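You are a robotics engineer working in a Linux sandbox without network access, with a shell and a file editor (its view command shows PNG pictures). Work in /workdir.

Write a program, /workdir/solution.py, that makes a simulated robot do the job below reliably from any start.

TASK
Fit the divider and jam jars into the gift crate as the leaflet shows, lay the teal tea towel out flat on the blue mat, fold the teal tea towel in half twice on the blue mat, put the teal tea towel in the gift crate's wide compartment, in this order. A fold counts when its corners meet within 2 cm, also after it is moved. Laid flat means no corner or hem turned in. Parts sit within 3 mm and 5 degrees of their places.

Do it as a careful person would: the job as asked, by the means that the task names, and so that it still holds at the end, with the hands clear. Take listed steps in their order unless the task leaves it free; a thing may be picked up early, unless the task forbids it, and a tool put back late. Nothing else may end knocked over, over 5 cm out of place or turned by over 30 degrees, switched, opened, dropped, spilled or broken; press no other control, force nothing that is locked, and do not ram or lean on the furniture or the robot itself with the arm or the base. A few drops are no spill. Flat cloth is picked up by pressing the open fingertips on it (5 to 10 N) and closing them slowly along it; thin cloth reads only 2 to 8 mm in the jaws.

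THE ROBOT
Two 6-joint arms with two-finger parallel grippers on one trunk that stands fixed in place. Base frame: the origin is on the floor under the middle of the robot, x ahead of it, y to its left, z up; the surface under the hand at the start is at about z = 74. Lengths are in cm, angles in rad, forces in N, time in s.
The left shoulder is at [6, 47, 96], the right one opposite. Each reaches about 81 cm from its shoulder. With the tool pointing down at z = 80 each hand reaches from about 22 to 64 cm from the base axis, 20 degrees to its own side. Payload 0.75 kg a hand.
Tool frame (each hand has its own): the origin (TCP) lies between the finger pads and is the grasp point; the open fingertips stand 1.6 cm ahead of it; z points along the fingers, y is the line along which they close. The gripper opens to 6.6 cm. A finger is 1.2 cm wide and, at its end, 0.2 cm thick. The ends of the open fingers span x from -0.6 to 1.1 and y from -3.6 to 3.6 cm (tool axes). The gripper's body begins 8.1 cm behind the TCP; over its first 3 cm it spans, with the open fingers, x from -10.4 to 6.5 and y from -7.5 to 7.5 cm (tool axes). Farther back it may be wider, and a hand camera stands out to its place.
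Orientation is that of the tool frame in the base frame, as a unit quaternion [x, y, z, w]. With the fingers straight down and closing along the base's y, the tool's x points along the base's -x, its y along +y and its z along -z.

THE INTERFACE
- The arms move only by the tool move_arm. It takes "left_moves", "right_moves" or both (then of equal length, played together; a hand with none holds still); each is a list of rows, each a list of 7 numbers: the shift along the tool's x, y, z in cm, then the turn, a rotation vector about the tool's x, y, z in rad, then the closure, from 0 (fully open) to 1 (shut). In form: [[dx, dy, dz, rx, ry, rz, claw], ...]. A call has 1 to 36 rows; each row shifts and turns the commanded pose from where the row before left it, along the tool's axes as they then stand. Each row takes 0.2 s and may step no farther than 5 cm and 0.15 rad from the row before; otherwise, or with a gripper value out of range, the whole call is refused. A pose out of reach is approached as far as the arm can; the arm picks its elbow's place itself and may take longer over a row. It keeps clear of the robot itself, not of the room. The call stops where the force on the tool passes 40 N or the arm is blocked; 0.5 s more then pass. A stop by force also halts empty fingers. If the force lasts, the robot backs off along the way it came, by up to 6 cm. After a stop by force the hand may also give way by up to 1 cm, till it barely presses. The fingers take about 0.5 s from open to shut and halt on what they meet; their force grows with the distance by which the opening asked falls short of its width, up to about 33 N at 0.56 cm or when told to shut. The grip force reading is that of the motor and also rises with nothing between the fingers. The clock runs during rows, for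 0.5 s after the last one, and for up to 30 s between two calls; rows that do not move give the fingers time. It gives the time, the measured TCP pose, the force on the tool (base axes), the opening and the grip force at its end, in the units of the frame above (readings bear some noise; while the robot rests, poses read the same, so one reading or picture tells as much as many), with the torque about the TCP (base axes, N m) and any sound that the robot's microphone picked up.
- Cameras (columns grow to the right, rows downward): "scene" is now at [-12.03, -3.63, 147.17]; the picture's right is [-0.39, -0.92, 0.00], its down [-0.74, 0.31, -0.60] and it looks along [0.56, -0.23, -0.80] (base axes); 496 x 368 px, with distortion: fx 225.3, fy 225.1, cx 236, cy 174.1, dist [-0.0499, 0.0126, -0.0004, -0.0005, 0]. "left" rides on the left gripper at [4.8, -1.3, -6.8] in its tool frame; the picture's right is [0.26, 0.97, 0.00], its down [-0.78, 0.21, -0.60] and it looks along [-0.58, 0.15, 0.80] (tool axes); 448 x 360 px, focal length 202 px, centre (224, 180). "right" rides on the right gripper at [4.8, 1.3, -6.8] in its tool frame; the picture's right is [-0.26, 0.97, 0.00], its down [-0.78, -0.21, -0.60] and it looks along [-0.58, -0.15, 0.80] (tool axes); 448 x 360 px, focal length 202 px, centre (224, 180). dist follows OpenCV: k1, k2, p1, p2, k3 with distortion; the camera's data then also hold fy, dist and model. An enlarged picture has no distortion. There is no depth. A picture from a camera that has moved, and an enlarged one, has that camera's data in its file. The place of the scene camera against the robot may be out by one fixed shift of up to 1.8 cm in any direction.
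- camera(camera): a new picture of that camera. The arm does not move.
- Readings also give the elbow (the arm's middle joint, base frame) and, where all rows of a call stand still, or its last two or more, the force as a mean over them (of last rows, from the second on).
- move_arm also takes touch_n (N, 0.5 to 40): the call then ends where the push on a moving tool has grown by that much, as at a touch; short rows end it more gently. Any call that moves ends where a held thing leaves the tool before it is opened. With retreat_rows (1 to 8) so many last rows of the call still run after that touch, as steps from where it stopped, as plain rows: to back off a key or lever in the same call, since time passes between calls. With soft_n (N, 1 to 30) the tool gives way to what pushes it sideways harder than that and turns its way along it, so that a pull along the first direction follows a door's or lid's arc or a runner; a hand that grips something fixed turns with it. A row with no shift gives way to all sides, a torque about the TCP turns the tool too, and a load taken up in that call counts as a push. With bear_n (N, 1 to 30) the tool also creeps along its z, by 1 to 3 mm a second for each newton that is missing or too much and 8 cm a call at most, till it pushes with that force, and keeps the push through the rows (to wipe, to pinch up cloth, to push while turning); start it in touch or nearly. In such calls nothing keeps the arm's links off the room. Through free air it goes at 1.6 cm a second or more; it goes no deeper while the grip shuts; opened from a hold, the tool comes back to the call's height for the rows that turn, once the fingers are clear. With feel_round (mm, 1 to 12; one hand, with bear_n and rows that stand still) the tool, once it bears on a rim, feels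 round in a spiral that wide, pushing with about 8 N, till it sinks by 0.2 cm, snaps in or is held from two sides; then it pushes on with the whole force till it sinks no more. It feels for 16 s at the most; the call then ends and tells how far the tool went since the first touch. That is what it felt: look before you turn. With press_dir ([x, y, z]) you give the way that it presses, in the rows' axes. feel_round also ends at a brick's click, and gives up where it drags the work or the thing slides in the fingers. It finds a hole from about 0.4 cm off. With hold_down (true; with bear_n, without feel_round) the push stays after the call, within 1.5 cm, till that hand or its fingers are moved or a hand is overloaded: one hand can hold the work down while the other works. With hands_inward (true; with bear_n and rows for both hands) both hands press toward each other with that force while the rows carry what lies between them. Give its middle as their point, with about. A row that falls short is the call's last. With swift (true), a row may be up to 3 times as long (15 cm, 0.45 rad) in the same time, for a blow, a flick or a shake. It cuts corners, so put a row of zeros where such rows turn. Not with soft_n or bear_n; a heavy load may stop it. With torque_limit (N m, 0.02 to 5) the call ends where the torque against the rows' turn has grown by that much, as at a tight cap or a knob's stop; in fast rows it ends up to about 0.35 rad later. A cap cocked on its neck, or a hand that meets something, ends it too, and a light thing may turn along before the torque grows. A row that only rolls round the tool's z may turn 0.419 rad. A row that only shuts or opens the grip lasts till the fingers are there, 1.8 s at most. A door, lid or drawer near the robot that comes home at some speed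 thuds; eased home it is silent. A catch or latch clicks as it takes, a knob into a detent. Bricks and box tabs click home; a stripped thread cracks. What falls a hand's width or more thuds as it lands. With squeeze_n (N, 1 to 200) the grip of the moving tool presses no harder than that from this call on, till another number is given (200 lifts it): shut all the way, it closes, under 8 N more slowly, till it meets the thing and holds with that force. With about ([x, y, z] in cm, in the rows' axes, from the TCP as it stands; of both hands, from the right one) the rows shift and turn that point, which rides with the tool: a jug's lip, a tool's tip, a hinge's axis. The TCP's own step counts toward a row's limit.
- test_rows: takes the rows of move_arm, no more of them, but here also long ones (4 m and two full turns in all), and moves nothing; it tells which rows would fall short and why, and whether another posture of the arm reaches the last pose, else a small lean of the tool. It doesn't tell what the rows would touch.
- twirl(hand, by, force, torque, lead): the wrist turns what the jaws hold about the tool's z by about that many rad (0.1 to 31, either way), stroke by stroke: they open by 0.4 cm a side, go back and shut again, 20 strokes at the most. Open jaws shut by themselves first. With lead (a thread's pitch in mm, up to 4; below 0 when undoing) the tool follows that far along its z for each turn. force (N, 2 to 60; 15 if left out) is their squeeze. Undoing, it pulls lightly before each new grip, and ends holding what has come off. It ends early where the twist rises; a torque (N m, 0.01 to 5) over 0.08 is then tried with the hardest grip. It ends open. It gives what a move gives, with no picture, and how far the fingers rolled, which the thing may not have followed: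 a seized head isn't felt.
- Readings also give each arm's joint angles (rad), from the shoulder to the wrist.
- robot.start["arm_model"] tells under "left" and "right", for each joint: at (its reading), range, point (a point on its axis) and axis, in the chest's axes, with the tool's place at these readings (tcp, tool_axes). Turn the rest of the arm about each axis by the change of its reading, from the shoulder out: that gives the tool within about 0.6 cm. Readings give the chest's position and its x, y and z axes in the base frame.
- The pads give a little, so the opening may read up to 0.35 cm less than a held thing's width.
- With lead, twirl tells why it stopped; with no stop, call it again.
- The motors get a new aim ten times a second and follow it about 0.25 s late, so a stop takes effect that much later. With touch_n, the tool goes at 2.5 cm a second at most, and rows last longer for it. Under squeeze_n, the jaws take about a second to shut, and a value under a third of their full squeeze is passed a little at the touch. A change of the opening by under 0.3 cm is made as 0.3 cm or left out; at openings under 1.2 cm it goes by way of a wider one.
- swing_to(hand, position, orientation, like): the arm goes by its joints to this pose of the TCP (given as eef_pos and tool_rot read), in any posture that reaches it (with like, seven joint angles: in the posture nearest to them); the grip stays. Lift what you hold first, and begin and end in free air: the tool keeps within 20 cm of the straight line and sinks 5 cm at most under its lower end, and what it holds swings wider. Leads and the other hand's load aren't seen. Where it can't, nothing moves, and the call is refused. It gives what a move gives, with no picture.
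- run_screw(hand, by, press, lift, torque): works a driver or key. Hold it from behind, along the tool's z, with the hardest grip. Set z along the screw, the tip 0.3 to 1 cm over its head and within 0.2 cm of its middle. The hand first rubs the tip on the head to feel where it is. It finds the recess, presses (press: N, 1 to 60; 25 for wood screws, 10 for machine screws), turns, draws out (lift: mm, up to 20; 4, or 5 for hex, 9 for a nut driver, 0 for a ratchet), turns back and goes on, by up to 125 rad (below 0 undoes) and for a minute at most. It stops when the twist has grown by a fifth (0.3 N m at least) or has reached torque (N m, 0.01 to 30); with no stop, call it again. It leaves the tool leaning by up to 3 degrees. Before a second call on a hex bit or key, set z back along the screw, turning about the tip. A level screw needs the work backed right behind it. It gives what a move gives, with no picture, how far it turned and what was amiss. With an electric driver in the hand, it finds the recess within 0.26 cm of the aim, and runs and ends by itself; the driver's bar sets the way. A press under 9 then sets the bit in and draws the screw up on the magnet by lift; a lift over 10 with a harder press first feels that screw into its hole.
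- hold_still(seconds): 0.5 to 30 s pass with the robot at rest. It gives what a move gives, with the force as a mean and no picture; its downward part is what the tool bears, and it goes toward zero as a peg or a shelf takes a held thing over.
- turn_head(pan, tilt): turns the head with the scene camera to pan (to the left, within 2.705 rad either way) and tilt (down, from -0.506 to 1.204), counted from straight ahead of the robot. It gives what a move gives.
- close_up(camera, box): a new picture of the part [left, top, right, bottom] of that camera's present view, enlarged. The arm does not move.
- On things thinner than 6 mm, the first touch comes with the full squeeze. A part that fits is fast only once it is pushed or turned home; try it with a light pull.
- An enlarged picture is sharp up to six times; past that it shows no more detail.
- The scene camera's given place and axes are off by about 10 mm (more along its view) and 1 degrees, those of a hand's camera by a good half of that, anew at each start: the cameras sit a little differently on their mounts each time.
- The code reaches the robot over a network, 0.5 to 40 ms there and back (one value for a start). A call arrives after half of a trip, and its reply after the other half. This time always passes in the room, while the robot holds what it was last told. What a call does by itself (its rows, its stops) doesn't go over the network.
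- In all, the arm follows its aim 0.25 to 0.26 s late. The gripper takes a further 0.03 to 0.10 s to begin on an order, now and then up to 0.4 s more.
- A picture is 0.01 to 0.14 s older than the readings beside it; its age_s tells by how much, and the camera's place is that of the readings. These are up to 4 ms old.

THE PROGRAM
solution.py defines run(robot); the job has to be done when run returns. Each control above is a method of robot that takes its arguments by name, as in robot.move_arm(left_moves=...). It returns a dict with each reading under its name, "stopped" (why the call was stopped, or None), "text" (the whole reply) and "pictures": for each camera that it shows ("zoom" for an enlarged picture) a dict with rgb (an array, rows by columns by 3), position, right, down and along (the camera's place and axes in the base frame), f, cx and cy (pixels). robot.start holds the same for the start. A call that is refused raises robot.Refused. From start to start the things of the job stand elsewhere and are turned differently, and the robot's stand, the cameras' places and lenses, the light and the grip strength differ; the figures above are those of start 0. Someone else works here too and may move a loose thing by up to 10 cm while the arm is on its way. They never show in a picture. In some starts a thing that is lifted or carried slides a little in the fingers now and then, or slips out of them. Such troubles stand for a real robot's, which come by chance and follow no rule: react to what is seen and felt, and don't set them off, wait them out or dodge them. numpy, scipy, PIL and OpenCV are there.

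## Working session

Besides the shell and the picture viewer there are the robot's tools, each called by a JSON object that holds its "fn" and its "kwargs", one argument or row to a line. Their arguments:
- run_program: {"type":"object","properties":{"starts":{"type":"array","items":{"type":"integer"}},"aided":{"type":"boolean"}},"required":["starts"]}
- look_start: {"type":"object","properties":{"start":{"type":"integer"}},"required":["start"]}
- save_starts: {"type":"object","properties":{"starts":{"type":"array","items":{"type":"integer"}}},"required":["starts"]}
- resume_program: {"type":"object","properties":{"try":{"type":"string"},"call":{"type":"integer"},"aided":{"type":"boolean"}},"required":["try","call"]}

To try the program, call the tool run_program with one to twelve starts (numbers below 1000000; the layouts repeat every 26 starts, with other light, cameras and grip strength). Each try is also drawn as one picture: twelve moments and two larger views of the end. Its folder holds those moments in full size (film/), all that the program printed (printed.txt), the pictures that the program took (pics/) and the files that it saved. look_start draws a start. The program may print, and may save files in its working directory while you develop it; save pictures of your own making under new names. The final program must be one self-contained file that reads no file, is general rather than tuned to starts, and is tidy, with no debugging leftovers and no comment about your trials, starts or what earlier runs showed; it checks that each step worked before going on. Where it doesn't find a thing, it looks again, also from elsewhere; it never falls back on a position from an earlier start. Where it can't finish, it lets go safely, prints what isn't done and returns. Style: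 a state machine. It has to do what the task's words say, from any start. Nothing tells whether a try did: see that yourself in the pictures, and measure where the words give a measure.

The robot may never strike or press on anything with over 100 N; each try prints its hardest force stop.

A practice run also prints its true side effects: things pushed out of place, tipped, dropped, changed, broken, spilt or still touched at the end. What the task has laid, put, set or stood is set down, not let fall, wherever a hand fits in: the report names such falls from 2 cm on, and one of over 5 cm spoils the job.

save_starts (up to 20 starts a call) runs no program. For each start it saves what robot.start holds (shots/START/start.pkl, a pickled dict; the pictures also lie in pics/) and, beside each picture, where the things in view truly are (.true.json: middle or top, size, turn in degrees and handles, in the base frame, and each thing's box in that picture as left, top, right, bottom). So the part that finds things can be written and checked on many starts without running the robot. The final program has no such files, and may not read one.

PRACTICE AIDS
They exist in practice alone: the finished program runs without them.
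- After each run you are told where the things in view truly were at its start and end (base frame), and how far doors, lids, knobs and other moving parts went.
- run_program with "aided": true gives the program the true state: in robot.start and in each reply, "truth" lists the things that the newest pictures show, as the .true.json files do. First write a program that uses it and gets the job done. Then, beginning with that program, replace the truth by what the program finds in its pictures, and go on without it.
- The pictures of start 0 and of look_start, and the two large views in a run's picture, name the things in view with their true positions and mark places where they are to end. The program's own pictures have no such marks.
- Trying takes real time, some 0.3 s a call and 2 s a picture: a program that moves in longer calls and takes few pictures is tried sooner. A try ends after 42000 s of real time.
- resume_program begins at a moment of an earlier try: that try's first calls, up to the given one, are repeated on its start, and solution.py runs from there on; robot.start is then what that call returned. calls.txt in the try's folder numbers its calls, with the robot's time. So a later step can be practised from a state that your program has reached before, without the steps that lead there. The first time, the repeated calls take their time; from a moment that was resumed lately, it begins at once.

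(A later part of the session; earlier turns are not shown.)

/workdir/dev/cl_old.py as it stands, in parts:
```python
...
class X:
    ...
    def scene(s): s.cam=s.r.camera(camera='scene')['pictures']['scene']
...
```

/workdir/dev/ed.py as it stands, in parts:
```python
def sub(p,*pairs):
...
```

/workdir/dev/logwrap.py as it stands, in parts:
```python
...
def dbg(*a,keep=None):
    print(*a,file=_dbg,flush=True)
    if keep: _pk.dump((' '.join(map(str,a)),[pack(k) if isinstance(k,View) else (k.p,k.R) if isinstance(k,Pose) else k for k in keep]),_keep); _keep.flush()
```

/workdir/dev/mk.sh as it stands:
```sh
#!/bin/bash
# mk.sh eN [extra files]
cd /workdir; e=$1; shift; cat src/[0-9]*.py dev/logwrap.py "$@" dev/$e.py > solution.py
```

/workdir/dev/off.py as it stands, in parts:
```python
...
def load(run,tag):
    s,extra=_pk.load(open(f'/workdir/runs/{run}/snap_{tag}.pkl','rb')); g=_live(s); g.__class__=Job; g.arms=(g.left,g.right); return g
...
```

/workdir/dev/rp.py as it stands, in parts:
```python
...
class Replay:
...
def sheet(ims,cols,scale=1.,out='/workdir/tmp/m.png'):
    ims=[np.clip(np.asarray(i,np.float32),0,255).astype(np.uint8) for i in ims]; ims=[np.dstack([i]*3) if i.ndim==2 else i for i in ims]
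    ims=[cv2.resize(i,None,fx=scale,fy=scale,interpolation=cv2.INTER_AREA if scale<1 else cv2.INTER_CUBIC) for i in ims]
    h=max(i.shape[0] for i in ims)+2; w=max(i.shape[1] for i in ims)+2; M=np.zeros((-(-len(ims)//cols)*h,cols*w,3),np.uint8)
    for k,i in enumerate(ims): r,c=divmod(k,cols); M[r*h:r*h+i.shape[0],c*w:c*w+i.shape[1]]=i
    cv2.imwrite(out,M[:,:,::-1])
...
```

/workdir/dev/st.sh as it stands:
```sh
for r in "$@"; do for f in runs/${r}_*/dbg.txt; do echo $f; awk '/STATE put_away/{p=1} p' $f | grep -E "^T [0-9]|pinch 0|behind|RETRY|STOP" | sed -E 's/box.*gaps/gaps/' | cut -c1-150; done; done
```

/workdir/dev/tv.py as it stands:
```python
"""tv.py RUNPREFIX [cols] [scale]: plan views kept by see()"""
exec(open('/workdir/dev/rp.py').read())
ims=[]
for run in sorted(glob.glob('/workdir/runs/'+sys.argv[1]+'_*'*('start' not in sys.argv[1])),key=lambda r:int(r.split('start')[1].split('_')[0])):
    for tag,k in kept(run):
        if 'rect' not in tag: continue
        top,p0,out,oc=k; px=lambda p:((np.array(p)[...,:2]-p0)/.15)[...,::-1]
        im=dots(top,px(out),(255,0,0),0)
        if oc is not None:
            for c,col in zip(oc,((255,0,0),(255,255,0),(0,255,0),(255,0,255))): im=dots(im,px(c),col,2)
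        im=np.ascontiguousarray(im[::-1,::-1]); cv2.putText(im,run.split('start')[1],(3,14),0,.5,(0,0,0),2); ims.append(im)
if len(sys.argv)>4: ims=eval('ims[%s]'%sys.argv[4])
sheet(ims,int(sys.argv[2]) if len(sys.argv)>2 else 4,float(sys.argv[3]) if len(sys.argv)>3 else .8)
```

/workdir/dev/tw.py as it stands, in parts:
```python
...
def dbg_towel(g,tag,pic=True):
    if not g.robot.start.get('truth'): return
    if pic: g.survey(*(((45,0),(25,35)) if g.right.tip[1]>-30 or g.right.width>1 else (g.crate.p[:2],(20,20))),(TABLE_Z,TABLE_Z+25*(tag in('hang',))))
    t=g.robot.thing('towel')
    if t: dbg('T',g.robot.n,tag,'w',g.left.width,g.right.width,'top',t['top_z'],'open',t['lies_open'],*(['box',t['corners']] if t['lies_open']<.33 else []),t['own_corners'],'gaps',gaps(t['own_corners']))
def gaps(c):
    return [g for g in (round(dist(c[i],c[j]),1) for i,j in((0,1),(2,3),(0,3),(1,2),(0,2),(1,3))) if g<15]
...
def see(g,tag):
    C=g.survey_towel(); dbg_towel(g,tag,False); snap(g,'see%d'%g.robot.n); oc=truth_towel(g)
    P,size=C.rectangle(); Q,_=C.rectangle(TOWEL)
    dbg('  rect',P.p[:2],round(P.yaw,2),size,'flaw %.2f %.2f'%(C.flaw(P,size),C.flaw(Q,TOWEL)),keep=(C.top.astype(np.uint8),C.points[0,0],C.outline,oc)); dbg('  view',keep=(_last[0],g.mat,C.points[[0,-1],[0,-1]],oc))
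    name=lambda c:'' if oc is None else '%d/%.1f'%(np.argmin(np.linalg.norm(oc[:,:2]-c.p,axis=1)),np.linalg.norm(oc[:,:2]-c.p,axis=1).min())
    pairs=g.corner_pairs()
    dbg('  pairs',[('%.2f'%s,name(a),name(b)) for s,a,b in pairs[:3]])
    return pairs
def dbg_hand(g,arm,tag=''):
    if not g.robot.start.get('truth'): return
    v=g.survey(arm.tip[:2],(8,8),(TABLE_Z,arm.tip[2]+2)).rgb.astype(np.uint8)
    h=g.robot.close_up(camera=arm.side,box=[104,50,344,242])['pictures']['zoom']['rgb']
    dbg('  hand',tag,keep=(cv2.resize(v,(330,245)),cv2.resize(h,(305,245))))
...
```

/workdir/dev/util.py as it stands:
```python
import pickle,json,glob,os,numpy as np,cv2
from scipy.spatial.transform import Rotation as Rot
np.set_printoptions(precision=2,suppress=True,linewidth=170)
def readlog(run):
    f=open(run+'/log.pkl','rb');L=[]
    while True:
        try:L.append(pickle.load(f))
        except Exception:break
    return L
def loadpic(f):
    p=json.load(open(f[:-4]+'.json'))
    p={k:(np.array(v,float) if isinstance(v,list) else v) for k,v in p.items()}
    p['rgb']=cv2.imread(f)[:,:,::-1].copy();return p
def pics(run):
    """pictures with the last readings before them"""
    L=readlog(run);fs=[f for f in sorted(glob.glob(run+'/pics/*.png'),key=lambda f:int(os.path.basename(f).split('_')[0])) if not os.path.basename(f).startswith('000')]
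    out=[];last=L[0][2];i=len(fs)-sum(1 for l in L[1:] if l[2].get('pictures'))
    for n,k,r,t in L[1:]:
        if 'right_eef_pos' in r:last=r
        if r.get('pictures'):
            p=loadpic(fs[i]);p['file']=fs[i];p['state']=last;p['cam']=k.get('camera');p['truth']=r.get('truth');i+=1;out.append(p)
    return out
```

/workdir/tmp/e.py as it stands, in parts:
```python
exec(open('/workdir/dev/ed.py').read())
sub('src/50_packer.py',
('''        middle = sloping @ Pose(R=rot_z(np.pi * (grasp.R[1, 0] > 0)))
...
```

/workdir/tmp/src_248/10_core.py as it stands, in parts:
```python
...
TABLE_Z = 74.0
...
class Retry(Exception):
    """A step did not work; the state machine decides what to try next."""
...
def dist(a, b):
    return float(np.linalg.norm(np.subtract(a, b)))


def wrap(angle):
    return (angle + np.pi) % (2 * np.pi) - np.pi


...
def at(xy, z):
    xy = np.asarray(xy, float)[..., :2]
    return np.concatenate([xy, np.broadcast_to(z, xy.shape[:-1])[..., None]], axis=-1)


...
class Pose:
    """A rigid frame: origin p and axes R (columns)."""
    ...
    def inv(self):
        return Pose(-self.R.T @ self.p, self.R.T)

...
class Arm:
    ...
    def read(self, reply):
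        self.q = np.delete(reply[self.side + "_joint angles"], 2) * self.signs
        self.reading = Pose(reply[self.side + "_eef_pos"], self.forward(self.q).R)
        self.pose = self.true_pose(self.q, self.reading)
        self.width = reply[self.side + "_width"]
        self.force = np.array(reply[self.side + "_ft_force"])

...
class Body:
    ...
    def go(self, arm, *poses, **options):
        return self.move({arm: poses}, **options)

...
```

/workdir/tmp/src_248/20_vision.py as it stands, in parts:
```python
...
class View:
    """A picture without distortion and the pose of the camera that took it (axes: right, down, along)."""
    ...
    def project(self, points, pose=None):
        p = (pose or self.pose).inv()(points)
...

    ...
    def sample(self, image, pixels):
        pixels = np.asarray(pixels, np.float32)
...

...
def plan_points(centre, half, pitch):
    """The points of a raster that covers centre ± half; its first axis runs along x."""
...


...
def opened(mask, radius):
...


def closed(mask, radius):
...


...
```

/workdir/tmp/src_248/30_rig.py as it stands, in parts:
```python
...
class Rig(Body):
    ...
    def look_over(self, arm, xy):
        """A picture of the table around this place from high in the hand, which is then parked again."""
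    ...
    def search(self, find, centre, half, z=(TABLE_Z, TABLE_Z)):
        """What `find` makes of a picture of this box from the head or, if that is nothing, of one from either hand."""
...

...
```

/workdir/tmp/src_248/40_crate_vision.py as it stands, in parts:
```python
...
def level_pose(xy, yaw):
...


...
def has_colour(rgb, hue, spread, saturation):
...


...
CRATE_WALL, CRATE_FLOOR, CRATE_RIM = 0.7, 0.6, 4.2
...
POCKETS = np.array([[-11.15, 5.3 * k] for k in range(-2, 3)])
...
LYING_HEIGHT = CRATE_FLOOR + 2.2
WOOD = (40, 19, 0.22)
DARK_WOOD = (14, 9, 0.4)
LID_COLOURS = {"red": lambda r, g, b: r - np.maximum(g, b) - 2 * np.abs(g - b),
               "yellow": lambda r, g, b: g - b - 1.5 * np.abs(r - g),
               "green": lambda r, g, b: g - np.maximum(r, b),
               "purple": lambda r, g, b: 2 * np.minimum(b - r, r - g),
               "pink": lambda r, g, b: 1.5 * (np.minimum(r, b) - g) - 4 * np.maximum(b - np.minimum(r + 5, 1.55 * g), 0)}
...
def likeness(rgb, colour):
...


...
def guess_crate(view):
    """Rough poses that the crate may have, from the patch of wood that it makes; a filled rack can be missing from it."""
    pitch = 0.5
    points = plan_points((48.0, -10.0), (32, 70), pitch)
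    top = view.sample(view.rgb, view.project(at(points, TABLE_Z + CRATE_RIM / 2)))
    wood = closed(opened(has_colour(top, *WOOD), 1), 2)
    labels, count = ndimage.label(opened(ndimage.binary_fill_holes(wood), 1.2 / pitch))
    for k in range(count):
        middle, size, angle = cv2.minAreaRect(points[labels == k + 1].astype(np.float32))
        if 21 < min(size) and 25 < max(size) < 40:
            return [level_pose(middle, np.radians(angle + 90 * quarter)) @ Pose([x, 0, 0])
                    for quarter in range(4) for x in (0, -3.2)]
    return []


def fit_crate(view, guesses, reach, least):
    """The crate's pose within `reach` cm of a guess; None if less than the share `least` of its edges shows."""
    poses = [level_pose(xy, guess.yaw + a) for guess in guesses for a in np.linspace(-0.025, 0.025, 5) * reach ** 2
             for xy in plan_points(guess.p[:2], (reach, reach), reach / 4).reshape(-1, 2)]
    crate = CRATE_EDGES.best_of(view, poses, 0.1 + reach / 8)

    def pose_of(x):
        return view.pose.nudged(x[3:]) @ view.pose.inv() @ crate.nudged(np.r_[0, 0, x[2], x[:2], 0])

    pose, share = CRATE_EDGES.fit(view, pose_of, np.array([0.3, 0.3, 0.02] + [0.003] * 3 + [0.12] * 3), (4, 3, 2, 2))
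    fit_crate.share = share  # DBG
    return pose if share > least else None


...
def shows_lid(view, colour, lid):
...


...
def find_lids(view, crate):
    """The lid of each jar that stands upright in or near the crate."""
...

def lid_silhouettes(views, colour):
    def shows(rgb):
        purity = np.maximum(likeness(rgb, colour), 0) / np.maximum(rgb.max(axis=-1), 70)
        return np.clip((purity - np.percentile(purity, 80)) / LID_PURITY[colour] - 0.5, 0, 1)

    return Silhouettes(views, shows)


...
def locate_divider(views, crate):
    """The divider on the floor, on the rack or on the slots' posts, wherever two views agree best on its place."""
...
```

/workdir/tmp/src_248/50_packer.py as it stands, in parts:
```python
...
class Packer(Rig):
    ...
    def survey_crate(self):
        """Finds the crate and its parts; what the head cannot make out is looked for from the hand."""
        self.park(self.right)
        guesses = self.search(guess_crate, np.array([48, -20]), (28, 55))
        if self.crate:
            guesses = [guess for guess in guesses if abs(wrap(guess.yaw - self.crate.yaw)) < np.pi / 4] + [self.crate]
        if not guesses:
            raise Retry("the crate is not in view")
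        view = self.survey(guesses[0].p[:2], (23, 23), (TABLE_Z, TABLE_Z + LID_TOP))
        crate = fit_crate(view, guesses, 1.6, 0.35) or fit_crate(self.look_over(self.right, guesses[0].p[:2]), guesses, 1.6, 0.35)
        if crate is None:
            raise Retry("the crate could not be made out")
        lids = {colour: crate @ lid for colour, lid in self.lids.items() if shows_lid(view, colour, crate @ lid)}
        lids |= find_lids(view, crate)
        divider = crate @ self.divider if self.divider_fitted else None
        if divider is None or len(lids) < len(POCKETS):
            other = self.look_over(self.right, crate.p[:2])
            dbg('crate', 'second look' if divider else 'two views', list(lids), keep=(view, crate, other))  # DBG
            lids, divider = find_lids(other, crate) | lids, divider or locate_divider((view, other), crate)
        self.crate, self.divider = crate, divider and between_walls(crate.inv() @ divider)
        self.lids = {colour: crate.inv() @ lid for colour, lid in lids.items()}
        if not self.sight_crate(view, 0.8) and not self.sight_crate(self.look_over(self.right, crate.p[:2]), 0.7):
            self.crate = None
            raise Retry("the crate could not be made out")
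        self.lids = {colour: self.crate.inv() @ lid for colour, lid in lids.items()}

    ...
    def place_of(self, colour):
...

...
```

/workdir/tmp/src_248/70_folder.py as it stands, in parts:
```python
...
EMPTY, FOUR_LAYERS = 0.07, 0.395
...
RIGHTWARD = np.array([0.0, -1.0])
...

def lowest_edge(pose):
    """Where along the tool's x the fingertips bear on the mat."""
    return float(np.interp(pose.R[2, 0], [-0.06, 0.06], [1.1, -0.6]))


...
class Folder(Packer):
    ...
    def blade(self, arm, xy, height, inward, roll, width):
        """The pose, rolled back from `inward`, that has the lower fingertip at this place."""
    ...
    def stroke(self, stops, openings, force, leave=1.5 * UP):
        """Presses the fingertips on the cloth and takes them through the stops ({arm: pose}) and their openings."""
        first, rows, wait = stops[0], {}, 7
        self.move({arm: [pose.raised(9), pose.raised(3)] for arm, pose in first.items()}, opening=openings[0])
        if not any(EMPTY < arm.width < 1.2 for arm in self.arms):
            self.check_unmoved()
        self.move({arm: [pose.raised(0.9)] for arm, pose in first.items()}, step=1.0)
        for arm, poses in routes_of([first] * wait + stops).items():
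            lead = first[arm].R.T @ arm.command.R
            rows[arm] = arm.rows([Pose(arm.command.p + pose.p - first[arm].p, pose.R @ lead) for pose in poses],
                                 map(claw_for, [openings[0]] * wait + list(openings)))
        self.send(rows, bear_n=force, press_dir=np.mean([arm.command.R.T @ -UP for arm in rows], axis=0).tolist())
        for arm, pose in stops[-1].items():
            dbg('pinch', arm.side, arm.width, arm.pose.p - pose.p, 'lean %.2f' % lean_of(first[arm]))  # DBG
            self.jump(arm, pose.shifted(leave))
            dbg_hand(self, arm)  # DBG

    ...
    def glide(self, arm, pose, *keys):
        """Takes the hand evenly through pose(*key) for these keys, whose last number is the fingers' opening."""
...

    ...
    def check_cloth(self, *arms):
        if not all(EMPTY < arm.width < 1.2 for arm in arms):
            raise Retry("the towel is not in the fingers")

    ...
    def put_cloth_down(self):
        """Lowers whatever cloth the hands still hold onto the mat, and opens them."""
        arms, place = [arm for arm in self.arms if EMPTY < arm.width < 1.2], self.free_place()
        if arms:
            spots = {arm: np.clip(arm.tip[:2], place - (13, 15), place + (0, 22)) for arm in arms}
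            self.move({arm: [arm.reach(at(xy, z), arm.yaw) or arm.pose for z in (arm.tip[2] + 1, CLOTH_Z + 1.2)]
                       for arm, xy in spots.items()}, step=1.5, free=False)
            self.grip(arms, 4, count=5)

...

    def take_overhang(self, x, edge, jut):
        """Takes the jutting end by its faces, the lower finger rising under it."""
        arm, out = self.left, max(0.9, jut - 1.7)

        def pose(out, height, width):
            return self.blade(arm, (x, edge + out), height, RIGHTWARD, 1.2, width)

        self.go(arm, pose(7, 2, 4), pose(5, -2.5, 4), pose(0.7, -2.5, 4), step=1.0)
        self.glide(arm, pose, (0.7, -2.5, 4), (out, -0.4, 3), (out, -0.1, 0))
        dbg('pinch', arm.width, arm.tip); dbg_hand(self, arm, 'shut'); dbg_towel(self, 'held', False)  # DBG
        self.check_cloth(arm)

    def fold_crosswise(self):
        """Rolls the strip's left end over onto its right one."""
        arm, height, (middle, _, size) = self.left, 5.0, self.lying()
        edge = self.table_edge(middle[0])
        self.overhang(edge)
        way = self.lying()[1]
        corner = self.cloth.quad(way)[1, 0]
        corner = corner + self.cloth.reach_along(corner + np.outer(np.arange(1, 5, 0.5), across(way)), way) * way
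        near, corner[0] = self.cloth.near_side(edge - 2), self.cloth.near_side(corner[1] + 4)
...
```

```bash
cd /workdir && cat dev/off.py; python3 - <<'E'
exec(open('/workdir/dev/off.py').read())
# start 62: first check_crate ; start 55: check_crate 182
import types
def view_at(run,tag,n):
    g=load(run,tag); r=Replay('/workdir/runs/'+run); r.n=n-1; p=getattr(r,r.L[n][0])()['pictures']; return g,View(list(p.values())[0],g.scene.pose)
g,v=view_at('249_start62','44',45)
pitch=.5; points = plan_points((48.0, -10.0), (32, 70), pitch)
top = v.sample(v.rgb, v.project(at(points, TABLE_Z + CRATE_RIM / 2)))
w0=has_colour(top,*WOOD); wood = closed(opened(w0, 1), 2); f=opened(ndimage.binary_fill_holes(wood), 1.2 / pitch)
ims=[cv2.resize(np.float32(x)[:,:140],None,fx=2.5,fy=2.5) for x in (top,w0*255,wood*255,f*255)]
g,v=view_at('249_start55','182',184)
L=find_lids(v,g.crate); print({c:g.crate.inv()(l.p).round(1) for c,l in L.items()})
for c in g.plan:
    lid=g.crate@g.place_of(c); face = v.sample(v.rgb, v.project(lid(at(plan_points((0, 0), (1.2, 1.2), 0.3), 0))))
    print(c,face.mean((0,1)),{k:round(likeness(face,k).mean()) for k in LID_COLOURS})
ims.append(v.rgb)
sheet(ims,3)
E
```

```text
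"""offline: exec this, then g=load(run,tag)"""
import os,glob
os.makedirs('/workdir/tmp/off',exist_ok=True); os.chdir('/workdir/tmp/off')
exec(''.join(open(f).read() for f in sorted(glob.glob('/workdir/src/[0-9]*.py'))+['/workdir/dev/logwrap.py','/workdir/dev/tw.py']))
def load(run,tag):
    s,extra=_pk.load(open(f'/workdir/runs/{run}/snap_{tag}.pkl','rb')); g=_live(s); g.__class__=Job; g.arms=(g.left,g.right); return g
def keeps(f):
    with open(f,'rb') as h:
        while True:
            try: yield _pk.load(h)
            except EOFError: return
def unpack(d):
    v=View(d); v.clear=d['clear'].astype(np.float32); return v
def cloths(run):
    """the cloth of each survey_towel of a run"""
    for tag,k in keeps(f'/workdir/runs/{run}/keep.pkl'):
        if tag.strip()=='view':
            lo,hi=k[2]; yield find_cloth(unpack(k[0]),k[1],(lo+hi)/2,(hi-lo)/2)Traceback (most recent call last):
  File "<stdin>", line 6, in <module>
  File "<stdin>", line 5, in view_at
NameError: name 'Replay' is not defined
```

View /workdir/tmp/m.png

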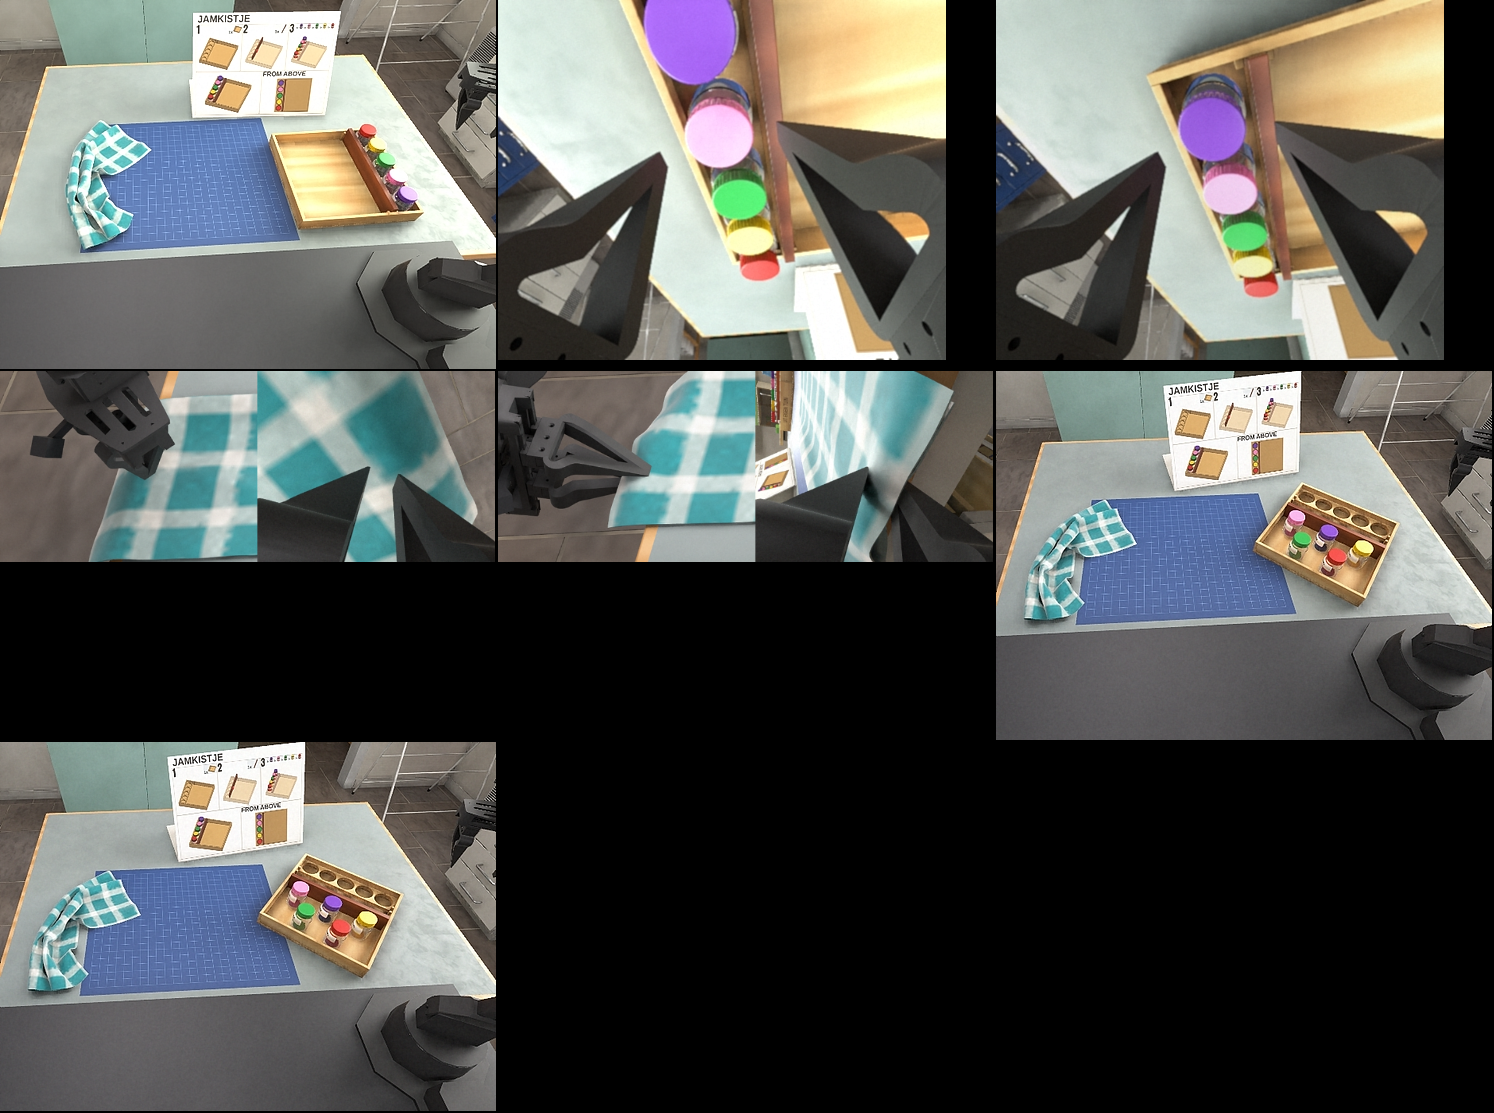

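```bash
cd /workdir && cat > dev/of2.py <<'E'
exec(open('/workdir/dev/rp.py').read()); exec(open('/workdir/dev/off.py').read())
def view_at(run,tag,n):
    g=load(run,tag); r=Replay('/workdir/runs/'+run); r.n=n-1; p=getattr(r,r.L[n][0])()['pictures']; return g,View(list(p.values())[0],g.scene.pose)
E
python3 - <<'E'
exec(open('/workdir/dev/of2.py').read())
g,v=view_at('249_start62','44',46)
pitch=.5; points = plan_points((48.0, -10.0), (32, 70), pitch)
top = v.sample(v.rgb, v.project(at(points, TABLE_Z + CRATE_RIM / 2)))
w0=has_colour(top,*WOOD); wood = closed(opened(w0, 1), 2); f=opened(ndimage.binary_fill_holes(wood), 1.2 / pitch)
ims=[cv2.resize(np.float32(x)[:,:140],None,fx=2.5,fy=2.5) for x in (top,w0*255,wood*255,f*255)]
g,v=view_at('249_start55','182',185)
L=find_lids(v,g.crate); print({c:g.crate.inv()(l.p).round(1) for c,l in L.items()})
for c in g.plan:
    lid=g.crate@g.place_of(c); face = v.sample(v.rgb, v.project(lid(at(plan_points((0, 0), (1.2, 1.2), 0.3), 0))))
    print(c,face.mean((0,1)),{k:round(likeness(face,k).mean()) for k in LID_COLOURS})
ims.append(v.rgb)
sheet(ims,3,.8)
E
```

```text
{'red': array([-10.8, -10.4,   7.4]), 'green': array([-10.8,   0.1,   7.4]), 'pink': array([-10.8,  10.8,   7.4])}
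red [253.19 133.19 121.69] {'red': 97, 'yellow': -20, 'green': -20, 'purple': -20, 'pink': -17}
yellow [254.62 254.61 215.37] {'red': -20, 'yellow': 39, 'green': 0, 'purple': -20, 'pink': -20}
green [178.44 254.41 186.56] {'red': -20, 'yellow': -20, 'green': 68, 'purple': -20, 'pink': -20}
pink [254.78 254.7  254.71] {'red': 0, 'yellow': 0, 'green': 0, 'purple': 0, 'pink': 0}
purple [246.3  211.22 254.31] {'red': -20, 'yellow': -20, 'green': -20, 'purple': 16, 'pink': 39}
```

View /workdir/tmp/m.png

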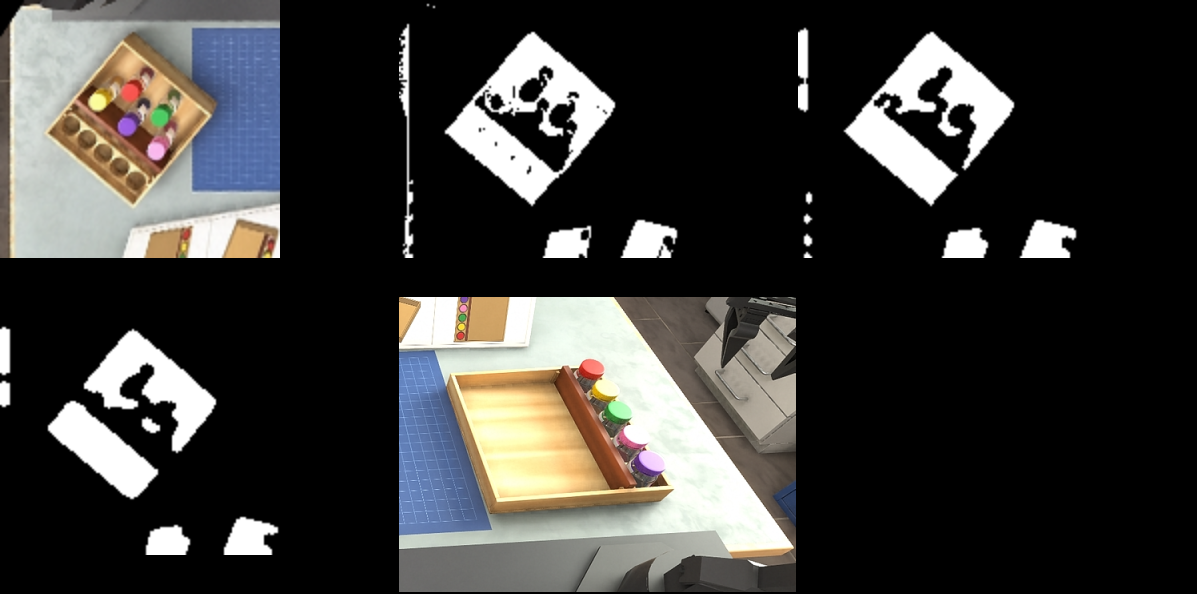

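```bash
cd /workdir && cat > dev/oh.py <<'E'
import glob,re,ast
rows=[]
for d in sorted(glob.glob('runs/*/dbg.txt'),key=lambda s:int(s.split('/')[1].split('_')[0])):
    if int(d.split('/')[1].split('_')[0])<int(__import__('sys').argv[1]): continue
    t=open(d).read()
    for m in re.finditer(r'over w.*?(\[\[.*?\]\]) gaps.*\n.*\n\s+edge (\S+) \[(.*?)\] \[(.*?)\]\n(?:.*\n)??pinch (\S+) \[(.*?)\]',t):
        c=sorted(ast.literal_eval(m.group(1)),key=lambda p:p[1]); e=float(m.group(2))
        n=re.search(r'T \d+ see.*gaps (\[.*\])',t[m.end():]); g=n and max(ast.literal_eval(n.group(1)),default=0)
        rows.append((round((c[0][1]+c[1][1])/2+45-40,1),round(min(c[2][2],c[3][2])-74,1),e,float(m.group(5)),round(float(m.group(6).split()[1])-e,1),g,d.split('/')[1].replace('_start','/')))
print('jut droop edge width out gap')
print('; '.join(' '.join(map(str,r)) for r in sorted(rows,key=lambda r:r[0])))
E
python3 dev/oh.py 200
```

```text
jut droop edge width out gap
1.5 -1.3 39.93156697803011 0.25 0.9 1.5 209/1; 1.6 -1.2 39.97 0.23 0.9 1.3 238/46; 1.6 -1.4 39.71 0.32 0.7 2.1 238/51; 1.7 -1.4 39.89 0.25 0.7 2.3 210/1; 1.8 -1.4 39.8 0.22 0.9 0.9 210/17; 1.9 -1.3 39.92 0.27 0.8 1.6 215/29; 1.9 -1.6 39.89 0.31 0.6 1.0 219/38; 1.9 -1.4 39.83 0.29 0.7 1.5 238/44; 1.9 -1.5 39.77 0.24 0.9 1.3 238/43; 1.9 -1.3 39.86 0.28 0.8 0.8 249/58; 1.9 -1.4 39.82 0.3 0.7 0.6 249/63; 2.0 -1.3 39.79 0.3 0.8 0.8 210/18; 2.0 -1.5 39.81 0.27 0.8 2.5 210/22; 2.0 -1.5 39.87 0.29 0.8 1.1 215/27; 2.0 -1.3 39.87 0.32 0.7 1.0 215/37; 2.0 -1.5 39.89 0.31 0.9 1.1 215/38; 2.0 -1.5 39.78 0.31 0.7 0.9 215/48; 2.0 -1.6 39.7 0.3 0.7 0.9 215/36; 2.0 -1.5 40.2 0.25 0.9 1.5 215/34; 2.0 -1.5 39.71 0.38 0.6 0.8 238/45; 2.0 -1.3 39.76 0.27 0.7 0.7 238/50; 2.0 -1.5 39.76 0.31 1.0 0.9 247/50; 2.0 -1.4 39.87 0.27 0.9 0.9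 249/53; 2.1 -1.5 39.69 0.27 0.6 2.0 210/10; 2.1 -1.4 39.9 0.28 0.8 1.2 210/20; 2.1 -2.1 39.89 0.34 0.7 6.6 216/38; 2.1 -1.5 39.95 0.28 0.5 0.9 238/39; 2.1 -1.4 40.04 0.24 1.1 1.1 249/60; 2.1 -1.6 39.66 0.42 0.9 0.8 249/57; 2.1 -1.4 39.8 0.29 0.9 0.7 249/52; 2.2 -1.7 39.65 0.25 0.6 2.1 210/15; 2.2 -1.6 39.83 0.31 1.1 0.8 215/26; 2.2 -1.5 39.68 0.26 0.8 0.7 215/35; 2.2 -1.6 39.63 0.3 0.8 0.9 238/40; 2.4 -1.7 39.61 0.38 1.0 0.6 238/49; 2.4 -1.6 39.71 0.29 1.0 1.3 249/61; 2.5 -1.9 39.58 0.32 0.6 2.9 210/14; 2.5 -1.8 39.68 0.34 1.1 1.5 215/31; 2.5 -1.9 39.68 1.4 1.2 None 249/62; 2.6 -1.8 39.58 0.31 1.3 0.5 213/14; 2.6 -1.9 39.43 0.26 1.5 0.9 249/56; 6.9 -1.3 44.65 0.29 0.8 0.7 238/42; 7.0 -1.4 44.67 0.29 0.9 1.3 210/16; 11.5 -1.2 49.88 0.22 0.8 1.2 238/33; 11.5 -1.3 49.89 0.24 0.9 1.0 249/59; 11.6 -1.2 49.7 0.23 0.8 1.4 249/54; 11.7 -1.2 50.21 0.25 0.9 0.8 210/21; 11.8 -1.4 49.88 0.24 0.9 1.0 210/7
```

```bash
cd /workdir && python3 - <<'E'
exec(open('/workdir/dev/ed.py').read())
sub('src/70_folder.py',
(("    def take_overhang(","    def fold_crosswise("),'''    def take_overhang(self, x, edge, jut):
        """Takes the jutting end by its faces. The lower finger rises under the drooping hem and goes outward with it;
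        if the hem curls up in the grip, it tries again from farther out."""
        arm, under = self.left, (0.7, -3, 4.5)

        def pose(out, height, width):
            return self.blade(arm, (x, edge + out), height, RIGHTWARD, 1.2, width)

        for out in max(0.9, jut - 1.35) + np.array([0, 0.3, 0.6]):
            self.go(arm, pose(7, 2, 4.5), pose(5, *under[1:]), pose(*under), step=1.0, opening=4.5)
            self.glide(arm, pose, under, (out, -0.4, 3), (out, -0.1, 0))
            dbg('pinch', arm.width, arm.tip, 'jut %.1f' % jut); dbg_hand(self, arm, 'shut'); dbg_towel(self, 'held', False)  # DBG
            if EMPTY < arm.width < 0.6:
                return
            self.glide(arm, pose, (out, -0.1, 0), (out, -2, 4.5), (6, -2, 4.5))
        raise Retry("the towel's end is not in the fingers")

'''),
("        if not any(EMPTY < arm.width < 1.2 for arm in self.arms):","        if not any(map(holds_cloth, self.arms)):"),
("        if not all(EMPTY < arm.width < 1.2 for arm in arms):","        if not all(map(holds_cloth, arms)):"),
("[arm for arm in self.arms if EMPTY < arm.width < 1.2], self","list(filter(holds_cloth, self.arms)), self"),
("def lowest_edge(pose):","def holds_cloth(arm):\n    return arm.claw > 0.99 and arm.width > EMPTY\n\n\ndef lowest_edge(pose):"),
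)
sub('src/40_crate_vision.py',
(("    wood = closed(opened(has_colour(top, *WOOD), 1), 2)","def fit_crate("),'''    for colour in (WOOD, WOOD_AND_DIVIDER):
        wood = closed(opened(has_colour(top, *colour), 1), 2)
        labels, count = ndimage.label(opened(ndimage.binary_fill_holes(wood), 1.2 / pitch))
        for k in range(count):
            middle, size, angle = cv2.minAreaRect(points[labels == k + 1].astype(np.float32))
            if 21 < min(size) and 25 < max(size) < 40:
                return [level_pose(middle, np.radians(angle + 90 * quarter)) @ Pose([x, 0, 0])
                        for quarter in range(4) for x in (0, -3.2)]
    return []


'''),
("WOOD = (40, 19, 0.22)","WOOD, WOOD_AND_DIVIDER = (40, 19, 0.22), (27, 32, 0.22)"),
("def lid_silhouettes(",'''def reconciled(*sightings):
    """Merges sightings of lids. Where they differ, the one with most lids is right; of those that agree, the first counts."""
    trusted = {colour: lid for lids in sorted(sightings[::-1], key=len) for colour, lid in lids.items()}
    return {colour: next(lids[colour] for lids in sightings if colour in lids and dist(lids[colour].p, lid.p) < 2.5)
            for colour, lid in trusted.items()}


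def lid_silhouettes('''),
)
sub('src/50_packer.py',
(("        lids = {colour: crate @ lid for colour, lid in self.lids.items() if shows_lid","        self.crate, self.divider = crate, divider and"),
'''        lids, divider = find_lids(view, crate), crate @ self.divider if self.divider_fitted else None
        if divider is None or len(lids) < len(POCKETS):
            other = self.look_over(self.right, crate.p[:2])
            dbg('crate', 'second look' if divider else 'two views', list(lids), keep=(view, crate, other))  # DBG
            unmoved = {colour: crate @ lid for colour, lid in self.lids.items()
                       if any(shows_lid(picture, colour, crate @ lid) for picture in (view, other))}
            lids, divider = reconciled(lids, unmoved, find_lids(other, crate)), divider or locate_divider((view, other), crate)
'''))
E
python3 - <<'E'
exec(open('/workdir/dev/of2.py').read())
import re
W=WOOD
for d in sorted(glob.glob('/workdir/runs/249_*')+glob.glob('/workdir/runs/238_*')+glob.glob('/workdir/runs/215_*')+glob.glob('/workdir/runs/23[07]_*')):
    run=d.split('/')[-1]; r=Replay(d); out=[]
    tags=re.findall(r'STATE check_crate (\d+)',open(d+'/dbg.txt').read())
    for tag in (tags[0],tags[-1]):
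        g,v=view_at(run,tag,next(n for n in range(int(tag)+1,999) if n in r.files))
        t=[t for t in r.start['truth'] if t['name']=='gift crate'][0]
        for WOOD in (W,WOOD_AND_DIVIDER):
            G=guess_crate(v); out.append('%.1f/%.0f'%min(((dist(x.p[:2],t['centre'][:2]),np.degrees(abs(wrap(x.yaw-np.radians(t['yaw']))))) for x in G if abs(wrap(x.yaw-np.radians(t['yaw'])))<.8),default=(9,9)))
    print(run[4:],*out,end='; ')
E
```

```text
start26 0.5/1 0.5/1 0.8/0 2.2/0; start27 0.5/0 0.5/0 0.3/0 0.6/1; start29 0.7/1 0.7/1 0.7/1 1.7/1; start31 0.8/0 0.8/0 0.6/0 0.6/0; start32 0.4/1 0.3/0 0.7/1 0.7/1; start34 0.6/0 0.6/0 1.0/1 2.3/1; start35 0.7/0 0.8/0 0.9/0 1.9/0; start36 0.2/0 0.2/0 0.2/1 2.3/0; start37 0.2/0 0.2/0 1.4/0 2.0/0; start38 0.3/0 0.4/0 0.2/1 0.2/1; start41 0.6/0 0.6/0 0.5/0 0.5/0; start48 0.7/1 0.9/1 1.0/1 2.1/1; start16 0.6/0 0.6/0 0.5/0 0.5/0; start2 0.4/0 0.7/0 0.2/0 0.5/0; start209 0.1/0 0.2/0 0.2/1 0.4/1; start3 0.7/1 0.7/1 1.0/0 1.0/0; start41 0.6/0 0.6/0 1.4/1 2.9/1; start524 0.9/0 1.1/0 0.8/0 0.8/0; Traceback (most recent call last):
  File "<stdin>", line 8, in <module>
StopIteration
```

```bash
cd /workdir && python3 - <<'E'
exec(open('/workdir/dev/of2.py').read())
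g,v=view_at('249_start62','44',46); print([(x.p,x.yaw) for x in guess_crate(v)][:1])
E
bash dev/mk.sh hy dev/tw.py; sed -n 268,273p runs/249_start62/calls.txt; printf "249_start55 182 182 g.until='spread'\n249_start62 256 273 g.until='slide_back'\n249_start62 256 269 g.until='slide_back'\n" > tmp/run
```

```text
[(array([ 45.4 , -46.92,  74.  ]), 0.8760580258581437)]
268 398.0 s move_arm
269 398.0 s close_up
270 401.6 s move_arm
271 405.2 s move_arm
272 405.2 s close_up
273 405.2 s close_up
```

{"fn": "resume_program", "kwargs": {
  "try": "249_start55",
  "call": 182,
  "aided": true
}}

```text
start 55: the program ran to its end; ended at 256 s after 9 calls; force stops 0; side effects: none; picture: runs/250_start55/film.png
truly, at the start (base frame, cm): crate divider middle [41.2, -50.1, 77.0], turned 91.0 degrees; strawberry jam jar middle [36.6, -38.4, 78.0], turned 91.0 degrees; quince jam jar middle [32.4, -44.9, 78.0], turned 91.0 degrees; gooseberry jam jar middle [45.6, -38.2, 78.0], turned 91.0 degrees; rhubarb jam jar middle [50.0, -44.7, 78.0], turned 91.0 degrees; blackberry jam jar middle [41.2, -44.8, 78.0], turned 91.0 degrees; teal tea towel middle [44.6, 17.2, 75.5], its own corners [[54.7, 1.9, 74.1], [65.5, 15.2, 74.1], [25.1, 16.7, 74.1], [33.4, 6.8, 74.1]], 37% lying open; blue mat top [45.0, -7.0, 74.0], turned -90.0 degrees; gift crate's wide compartment top [41.1, -44.0, 74.6], turned 91.0 degrees; gift crate middle [41.2, -47.6, 76.1], turned 91.0 degrees; jam gift leaflet middle [75.8, -32.7, 87.3], turned -92.0 degrees
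truly, at the end (base frame, cm): crate divider middle [41.3, -55.4, 77.0], turned 91.0 degrees; strawberry jam jar middle [52.2, -58.7, 78.0], turned 91.0 degrees; quince jam jar middle [46.8, -58.9, 78.0], turned 91.0 degrees; gooseberry jam jar middle [41.6, -59.0, 78.0], turned 91.0 degrees; rhubarb jam jar middle [36.2, -59.2, 78.0], turned 91.0 degrees; blackberry jam jar middle [30.9, -59.2, 78.0], turned 91.0 degrees; teal tea towel middle [44.6, 17.2, 75.5], its own corners [[54.7, 1.9, 74.1], [65.5, 15.2, 74.1], [25.1, 16.7, 74.1], [33.4, 6.8, 74.1]], 37% lying open; blue mat top [45.0, -7.0, 74.0], turned -90.0 degrees; gift crate's wide compartment top [41.2, -44.3, 74.6], turned 91.0 degrees; gift crate middle [41.3, -47.9, 76.1], turned 91.0 degrees
```

{"fn": "resume_program", "kwargs": {
  "try": "249_start62",
  "call": 273,
  "aided": true
}}

```text
start 62: the program ran to its end; ended at 438 s after 21 calls; force stops 0; side effects: none; picture: runs/251_start62/film.png
truly, at the start (base frame, cm): crate divider middle [47.2, -48.4, 77.0], turned 140.0 degrees; strawberry jam jar middle [35.3, -44.3, 78.0], turned 140.0 degrees; quince jam jar middle [37.5, -51.7, 78.0], turned 140.0 degrees; gooseberry jam jar middle [41.1, -37.4, 78.0], turned 140.0 degrees; rhubarb jam jar middle [48.8, -38.3, 78.0], turned 140.0 degrees; blackberry jam jar middle [43.2, -45.0, 78.0], turned 140.0 degrees; teal tea towel middle [44.0, 22.9, 75.5], its own corners [[47.5, 5.0, 74.1], [62.6, 13.2, 74.1], [25.8, 29.9, 74.1], [29.7, 17.5, 74.1]], 37% lying open; blue mat top [45.0, -7.0, 74.0], turned -90.0 degrees; gift crate's wide compartment top [42.6, -44.5, 74.6], turned 140.0 degrees; gift crate middle [45.3, -46.8, 76.1], turned 140.0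 degrees
truly, at the end (base frame, cm): crate divider middle [51.7, -52.0, 77.0], turned 140.0 degrees; strawberry jam jar middle [61.0, -46.2, 78.0], turned 140.0 degrees; quince jam jar middle [57.7, -50.4, 78.0], turned 140.0 degrees; gooseberry jam jar middle [54.3, -54.2, 78.0], turned 140.0 degrees; rhubarb jam jar middle [51.0, -58.2, 78.0], turned 140.0 degrees; blackberry jam jar middle [47.5, -62.4, 78.0], turned 140.0 degrees; teal tea towel middle [38.0, 8.6, 74.3], its own corners [[30.6, -2.1, 74.6], [30.8, -2.4, 74.5], [30.4, -1.9, 74.3], [30.2, -2.2, 74.1]], 26% lying open; blue mat top [45.0, -7.0, 74.0], turned -90.0 degrees; gift crate's wide compartment top [43.0, -44.8, 74.6], turned 140.0 degrees; gift crate middle [45.8, -47.1, 76.1], turned 140.0 degrees
```

{"fn": "resume_program", "kwargs": {
  "try": "249_start62",
  "call": 269,
  "aided": true
}}

```text
start 62: the program ran to its end; ended at 427 s after 20 calls; force stops 0; side effects: none; picture: runs/252_start62/film.png
truly, at the start (base frame, cm): crate divider middle [47.2, -48.4, 77.0], turned 140.0 degrees; strawberry jam jar middle [35.3, -44.3, 78.0], turned 140.0 degrees; quince jam jar middle [37.5, -51.7, 78.0], turned 140.0 degrees; gooseberry jam jar middle [41.1, -37.4, 78.0], turned 140.0 degrees; rhubarb jam jar middle [48.8, -38.3, 78.0], turned 140.0 degrees; blackberry jam jar middle [43.2, -45.0, 78.0], turned 140.0 degrees; teal tea towel middle [44.0, 22.9, 75.5], its own corners [[47.5, 5.0, 74.1], [62.6, 13.2, 74.1], [25.8, 29.9, 74.1], [29.7, 17.5, 74.1]], 37% lying open; blue mat top [45.0, -7.0, 74.0], turned -90.0 degrees; gift crate's wide compartment top [42.6, -44.5, 74.6], turned 140.0 degrees; gift crate middle [45.3, -46.8,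 76.1], turned 140.0 degrees
truly, at the end (base frame, cm): crate divider middle [51.7, -52.0, 77.0], turned 140.0 degrees; strawberry jam jar middle [61.0, -46.2, 78.0], turned 140.0 degrees; quince jam jar middle [57.7, -50.4, 78.0], turned 140.0 degrees; gooseberry jam jar middle [54.3, -54.2, 78.0], turned 140.0 degrees; rhubarb jam jar middle [51.0, -58.2, 78.0], turned 140.0 degrees; blackberry jam jar middle [47.5, -62.4, 78.0], turned 140.0 degrees; teal tea towel middle [38.1, 8.0, 74.4], its own corners [[30.8, -3.2, 74.6], [30.9, -3.6, 74.5], [30.4, -2.0, 74.3], [30.2, -2.3, 74.1]], 26% lying open; blue mat top [45.0, -7.0, 74.0], turned -90.0 degrees; gift crate's wide compartment top [43.0, -44.8, 74.6], turned 140.0 degrees; gift crate middle [45.8, -47.1, 76.1], turned 140.0 degrees
```

```bash
cd /workdir && grep -v SNAP runs/250_*/dbg.txt | head -5 | cut -c1-100; for r in 251 252; do grep -E "^T [0-9]|pinch [01]|RETRY|STOP" runs/${r}_*/dbg.txt | sed -E 's/box.*gaps/gaps/' | cut -c1-170; done; python3 dev/tv.py 249_start58 4 0.7 :8; grep -v "SNAP\|rect\|view\|edges\|hand" runs/249_start58/dbg.txt | awk '/STATE spread/{p=1} /STATE smooth/{p=0} p' | cut -c1-120 | grep -v "^T"
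```

```text
FROM 249_start55 182
STATE check_crate 0
crate second look ['red', 'green', 'pink']
crate 0.90 [-0.   -0.   -0.01]
STATE check_towel 6
T 3 see w 2.48 2.48 top 75.6 open 0.52 [[29.5, 19.0, 74.1], [29.5, 18.9, 74.3], [29.9, -26.4, 74.3], [29.7, -26.6, 74.1]] gaps [0.2, 0.3]
T 13 over w 3.99 2.48 top 75.5 open 0.49 [[29.7, 42.0, 72.1], [29.8, 42.3, 72.5], [30.5, -2.4, 74.3], [30.3, -2.6, 74.1]] gaps [0.5, 0.3]
pinch 1.4 [35.51 40.88 74.03] jut 3.1
T 17 held w 1.4 2.48 top 75.5 open 0.49 [[30.4, 43.2, 73.6], [30.1, 43.1, 73.7], [30.4, -2.3, 74.3], [30.3, -2.5, 74.1]] gaps [0.3, 0.3]
pinch 0.24 [35.46 41.68 74.09] jut 3.1
T 22 held w 0.24 2.48 top 75.5 open 0.5 [[30.2, 43.3, 73.7], [30.1, 43.2, 73.9], [30.4, -2.2, 74.3], [30.2, -2.4, 74.1]] gaps [0.2, 0.3]
T 25 dragged w 0.24 2.48 top 77.9 open 0.49 [[30.5, 41.9, 77.5], [30.3, 41.5, 77.7], [30.4, -2.2, 74.3], [30.2, -2.4, 74.1]] gaps [0.5, 0.3]
T 27 rolled w 0.24 2.48 top 80.8 open 0.26 gaps [2.3, 0.3, 8.3, 6.6, 8.0, 6.9]
T 29 rolled w 0.24 2.48 top 81.0 open 0.25 gaps [2.0, 0.3, 7.8, 6.5, 7.5, 6.8]
T 31 down w 0.24 2.48 top 77.4 open 0.25 gaps [3.0, 0.3, 4.5, 1.9, 4.2, 2.2]
T 38 see w 2.52 2.48 top 75.7 open 0.26 gaps [0.4, 0.4, 0.6, 0.7, 0.4, 0.7]
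T 3 see w 2.48 2.48 top 75.6 open 0.52 [[29.5, 19.0, 74.1], [29.5, 18.9, 74.3], [29.9, -26.4, 74.3], [29.7, -26.6, 74.1]] gaps [0.2, 0.3]
T 13 over w 3.99 2.48 top 75.5 open 0.49 [[29.7, 42.0, 72.1], [29.8, 42.3, 72.5], [30.5, -2.4, 74.3], [30.3, -2.6, 74.1]] gaps [0.5, 0.3]
pinch 0.28 [35.56 41.27 74.1 ] jut 3.1
T 17 held w 0.28 2.48 top 75.6 open 0.5 [[30.0, 43.2, 73.6], [30.0, 43.1, 73.8], [30.5, -2.3, 74.3], [30.3, -2.5, 74.1]] gaps [0.2, 0.3]
T 20 dragged w 0.24 2.48 top 77.8 open 0.49 [[30.1, 41.5, 77.6], [30.0, 41.4, 77.6], [30.5, -2.3, 74.3], [30.3, -2.5, 74.1]] gaps [0.1, 0.3]
T 22 rolled w 0.24 2.48 top 81.2 open 0.26 gaps [1.5, 0.3, 8.8, 7.4, 8.5, 7.7]
T 24 rolled w 0.24 2.48 top 81.2 open 0.24 gaps [1.2, 0.3, 7.7, 6.7, 7.4, 6.9]
T 26 down w 0.24 2.48 top 77.8 open 0.24 gaps [1.3, 0.4, 6.6, 5.2, 6.2, 5.5]
T 33 see w 2.48 2.48 top 76.2 open 0.26 gaps [0.4, 0.4, 1.2, 1.7, 1.3, 1.5]
STATE spread 263
  strayed 0.0
pinch left 1.47 [0.22 0.57 0.43] lean 0.00
STATE check_towel 271
STATE spread 274
  test gap 6.2
  strayed 0.0
pinch right 0.0 [ 0.8  -0.23  0.47] lean 0.24
RETRY spread the towel is out of reach
STATE check_towel 283
STATE spread 286
  strayed 0.0
pinch left 1.5 [ 0.73 -0.28  0.12] lean 0.00
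STATE check_towel 294
STATE spread 297
  test gap 4.6
  strayed 0.0
pinch right 0.17 [ 0.56 -0.26  0.33] lean 0.18
pinch left 0.21 [ 0.59 -1.53  0.09] lean 0.32
STATE check_towel 326
STATE spread 329
  test gap 20.0
  strayed 0.0
pinch left 0.24 [-0.3  -0.16  0.19] lean 0.01
STATE check_towel 339
STATE spread 343
  test gap 18.4
  strayed 0.0
pinch left 0.24 [-0.11 -0.74  0.22] lean 0.01
pinch right 0.0 [-0.55 -0.03  0.18] lean 0.01
pinch right 0.0 [-0.63 -0.06  0.2 ] lean 0.01
pinch right 0.24 [-0.28  0.01  0.19] lean 0.01
STATE check_towel 388
```

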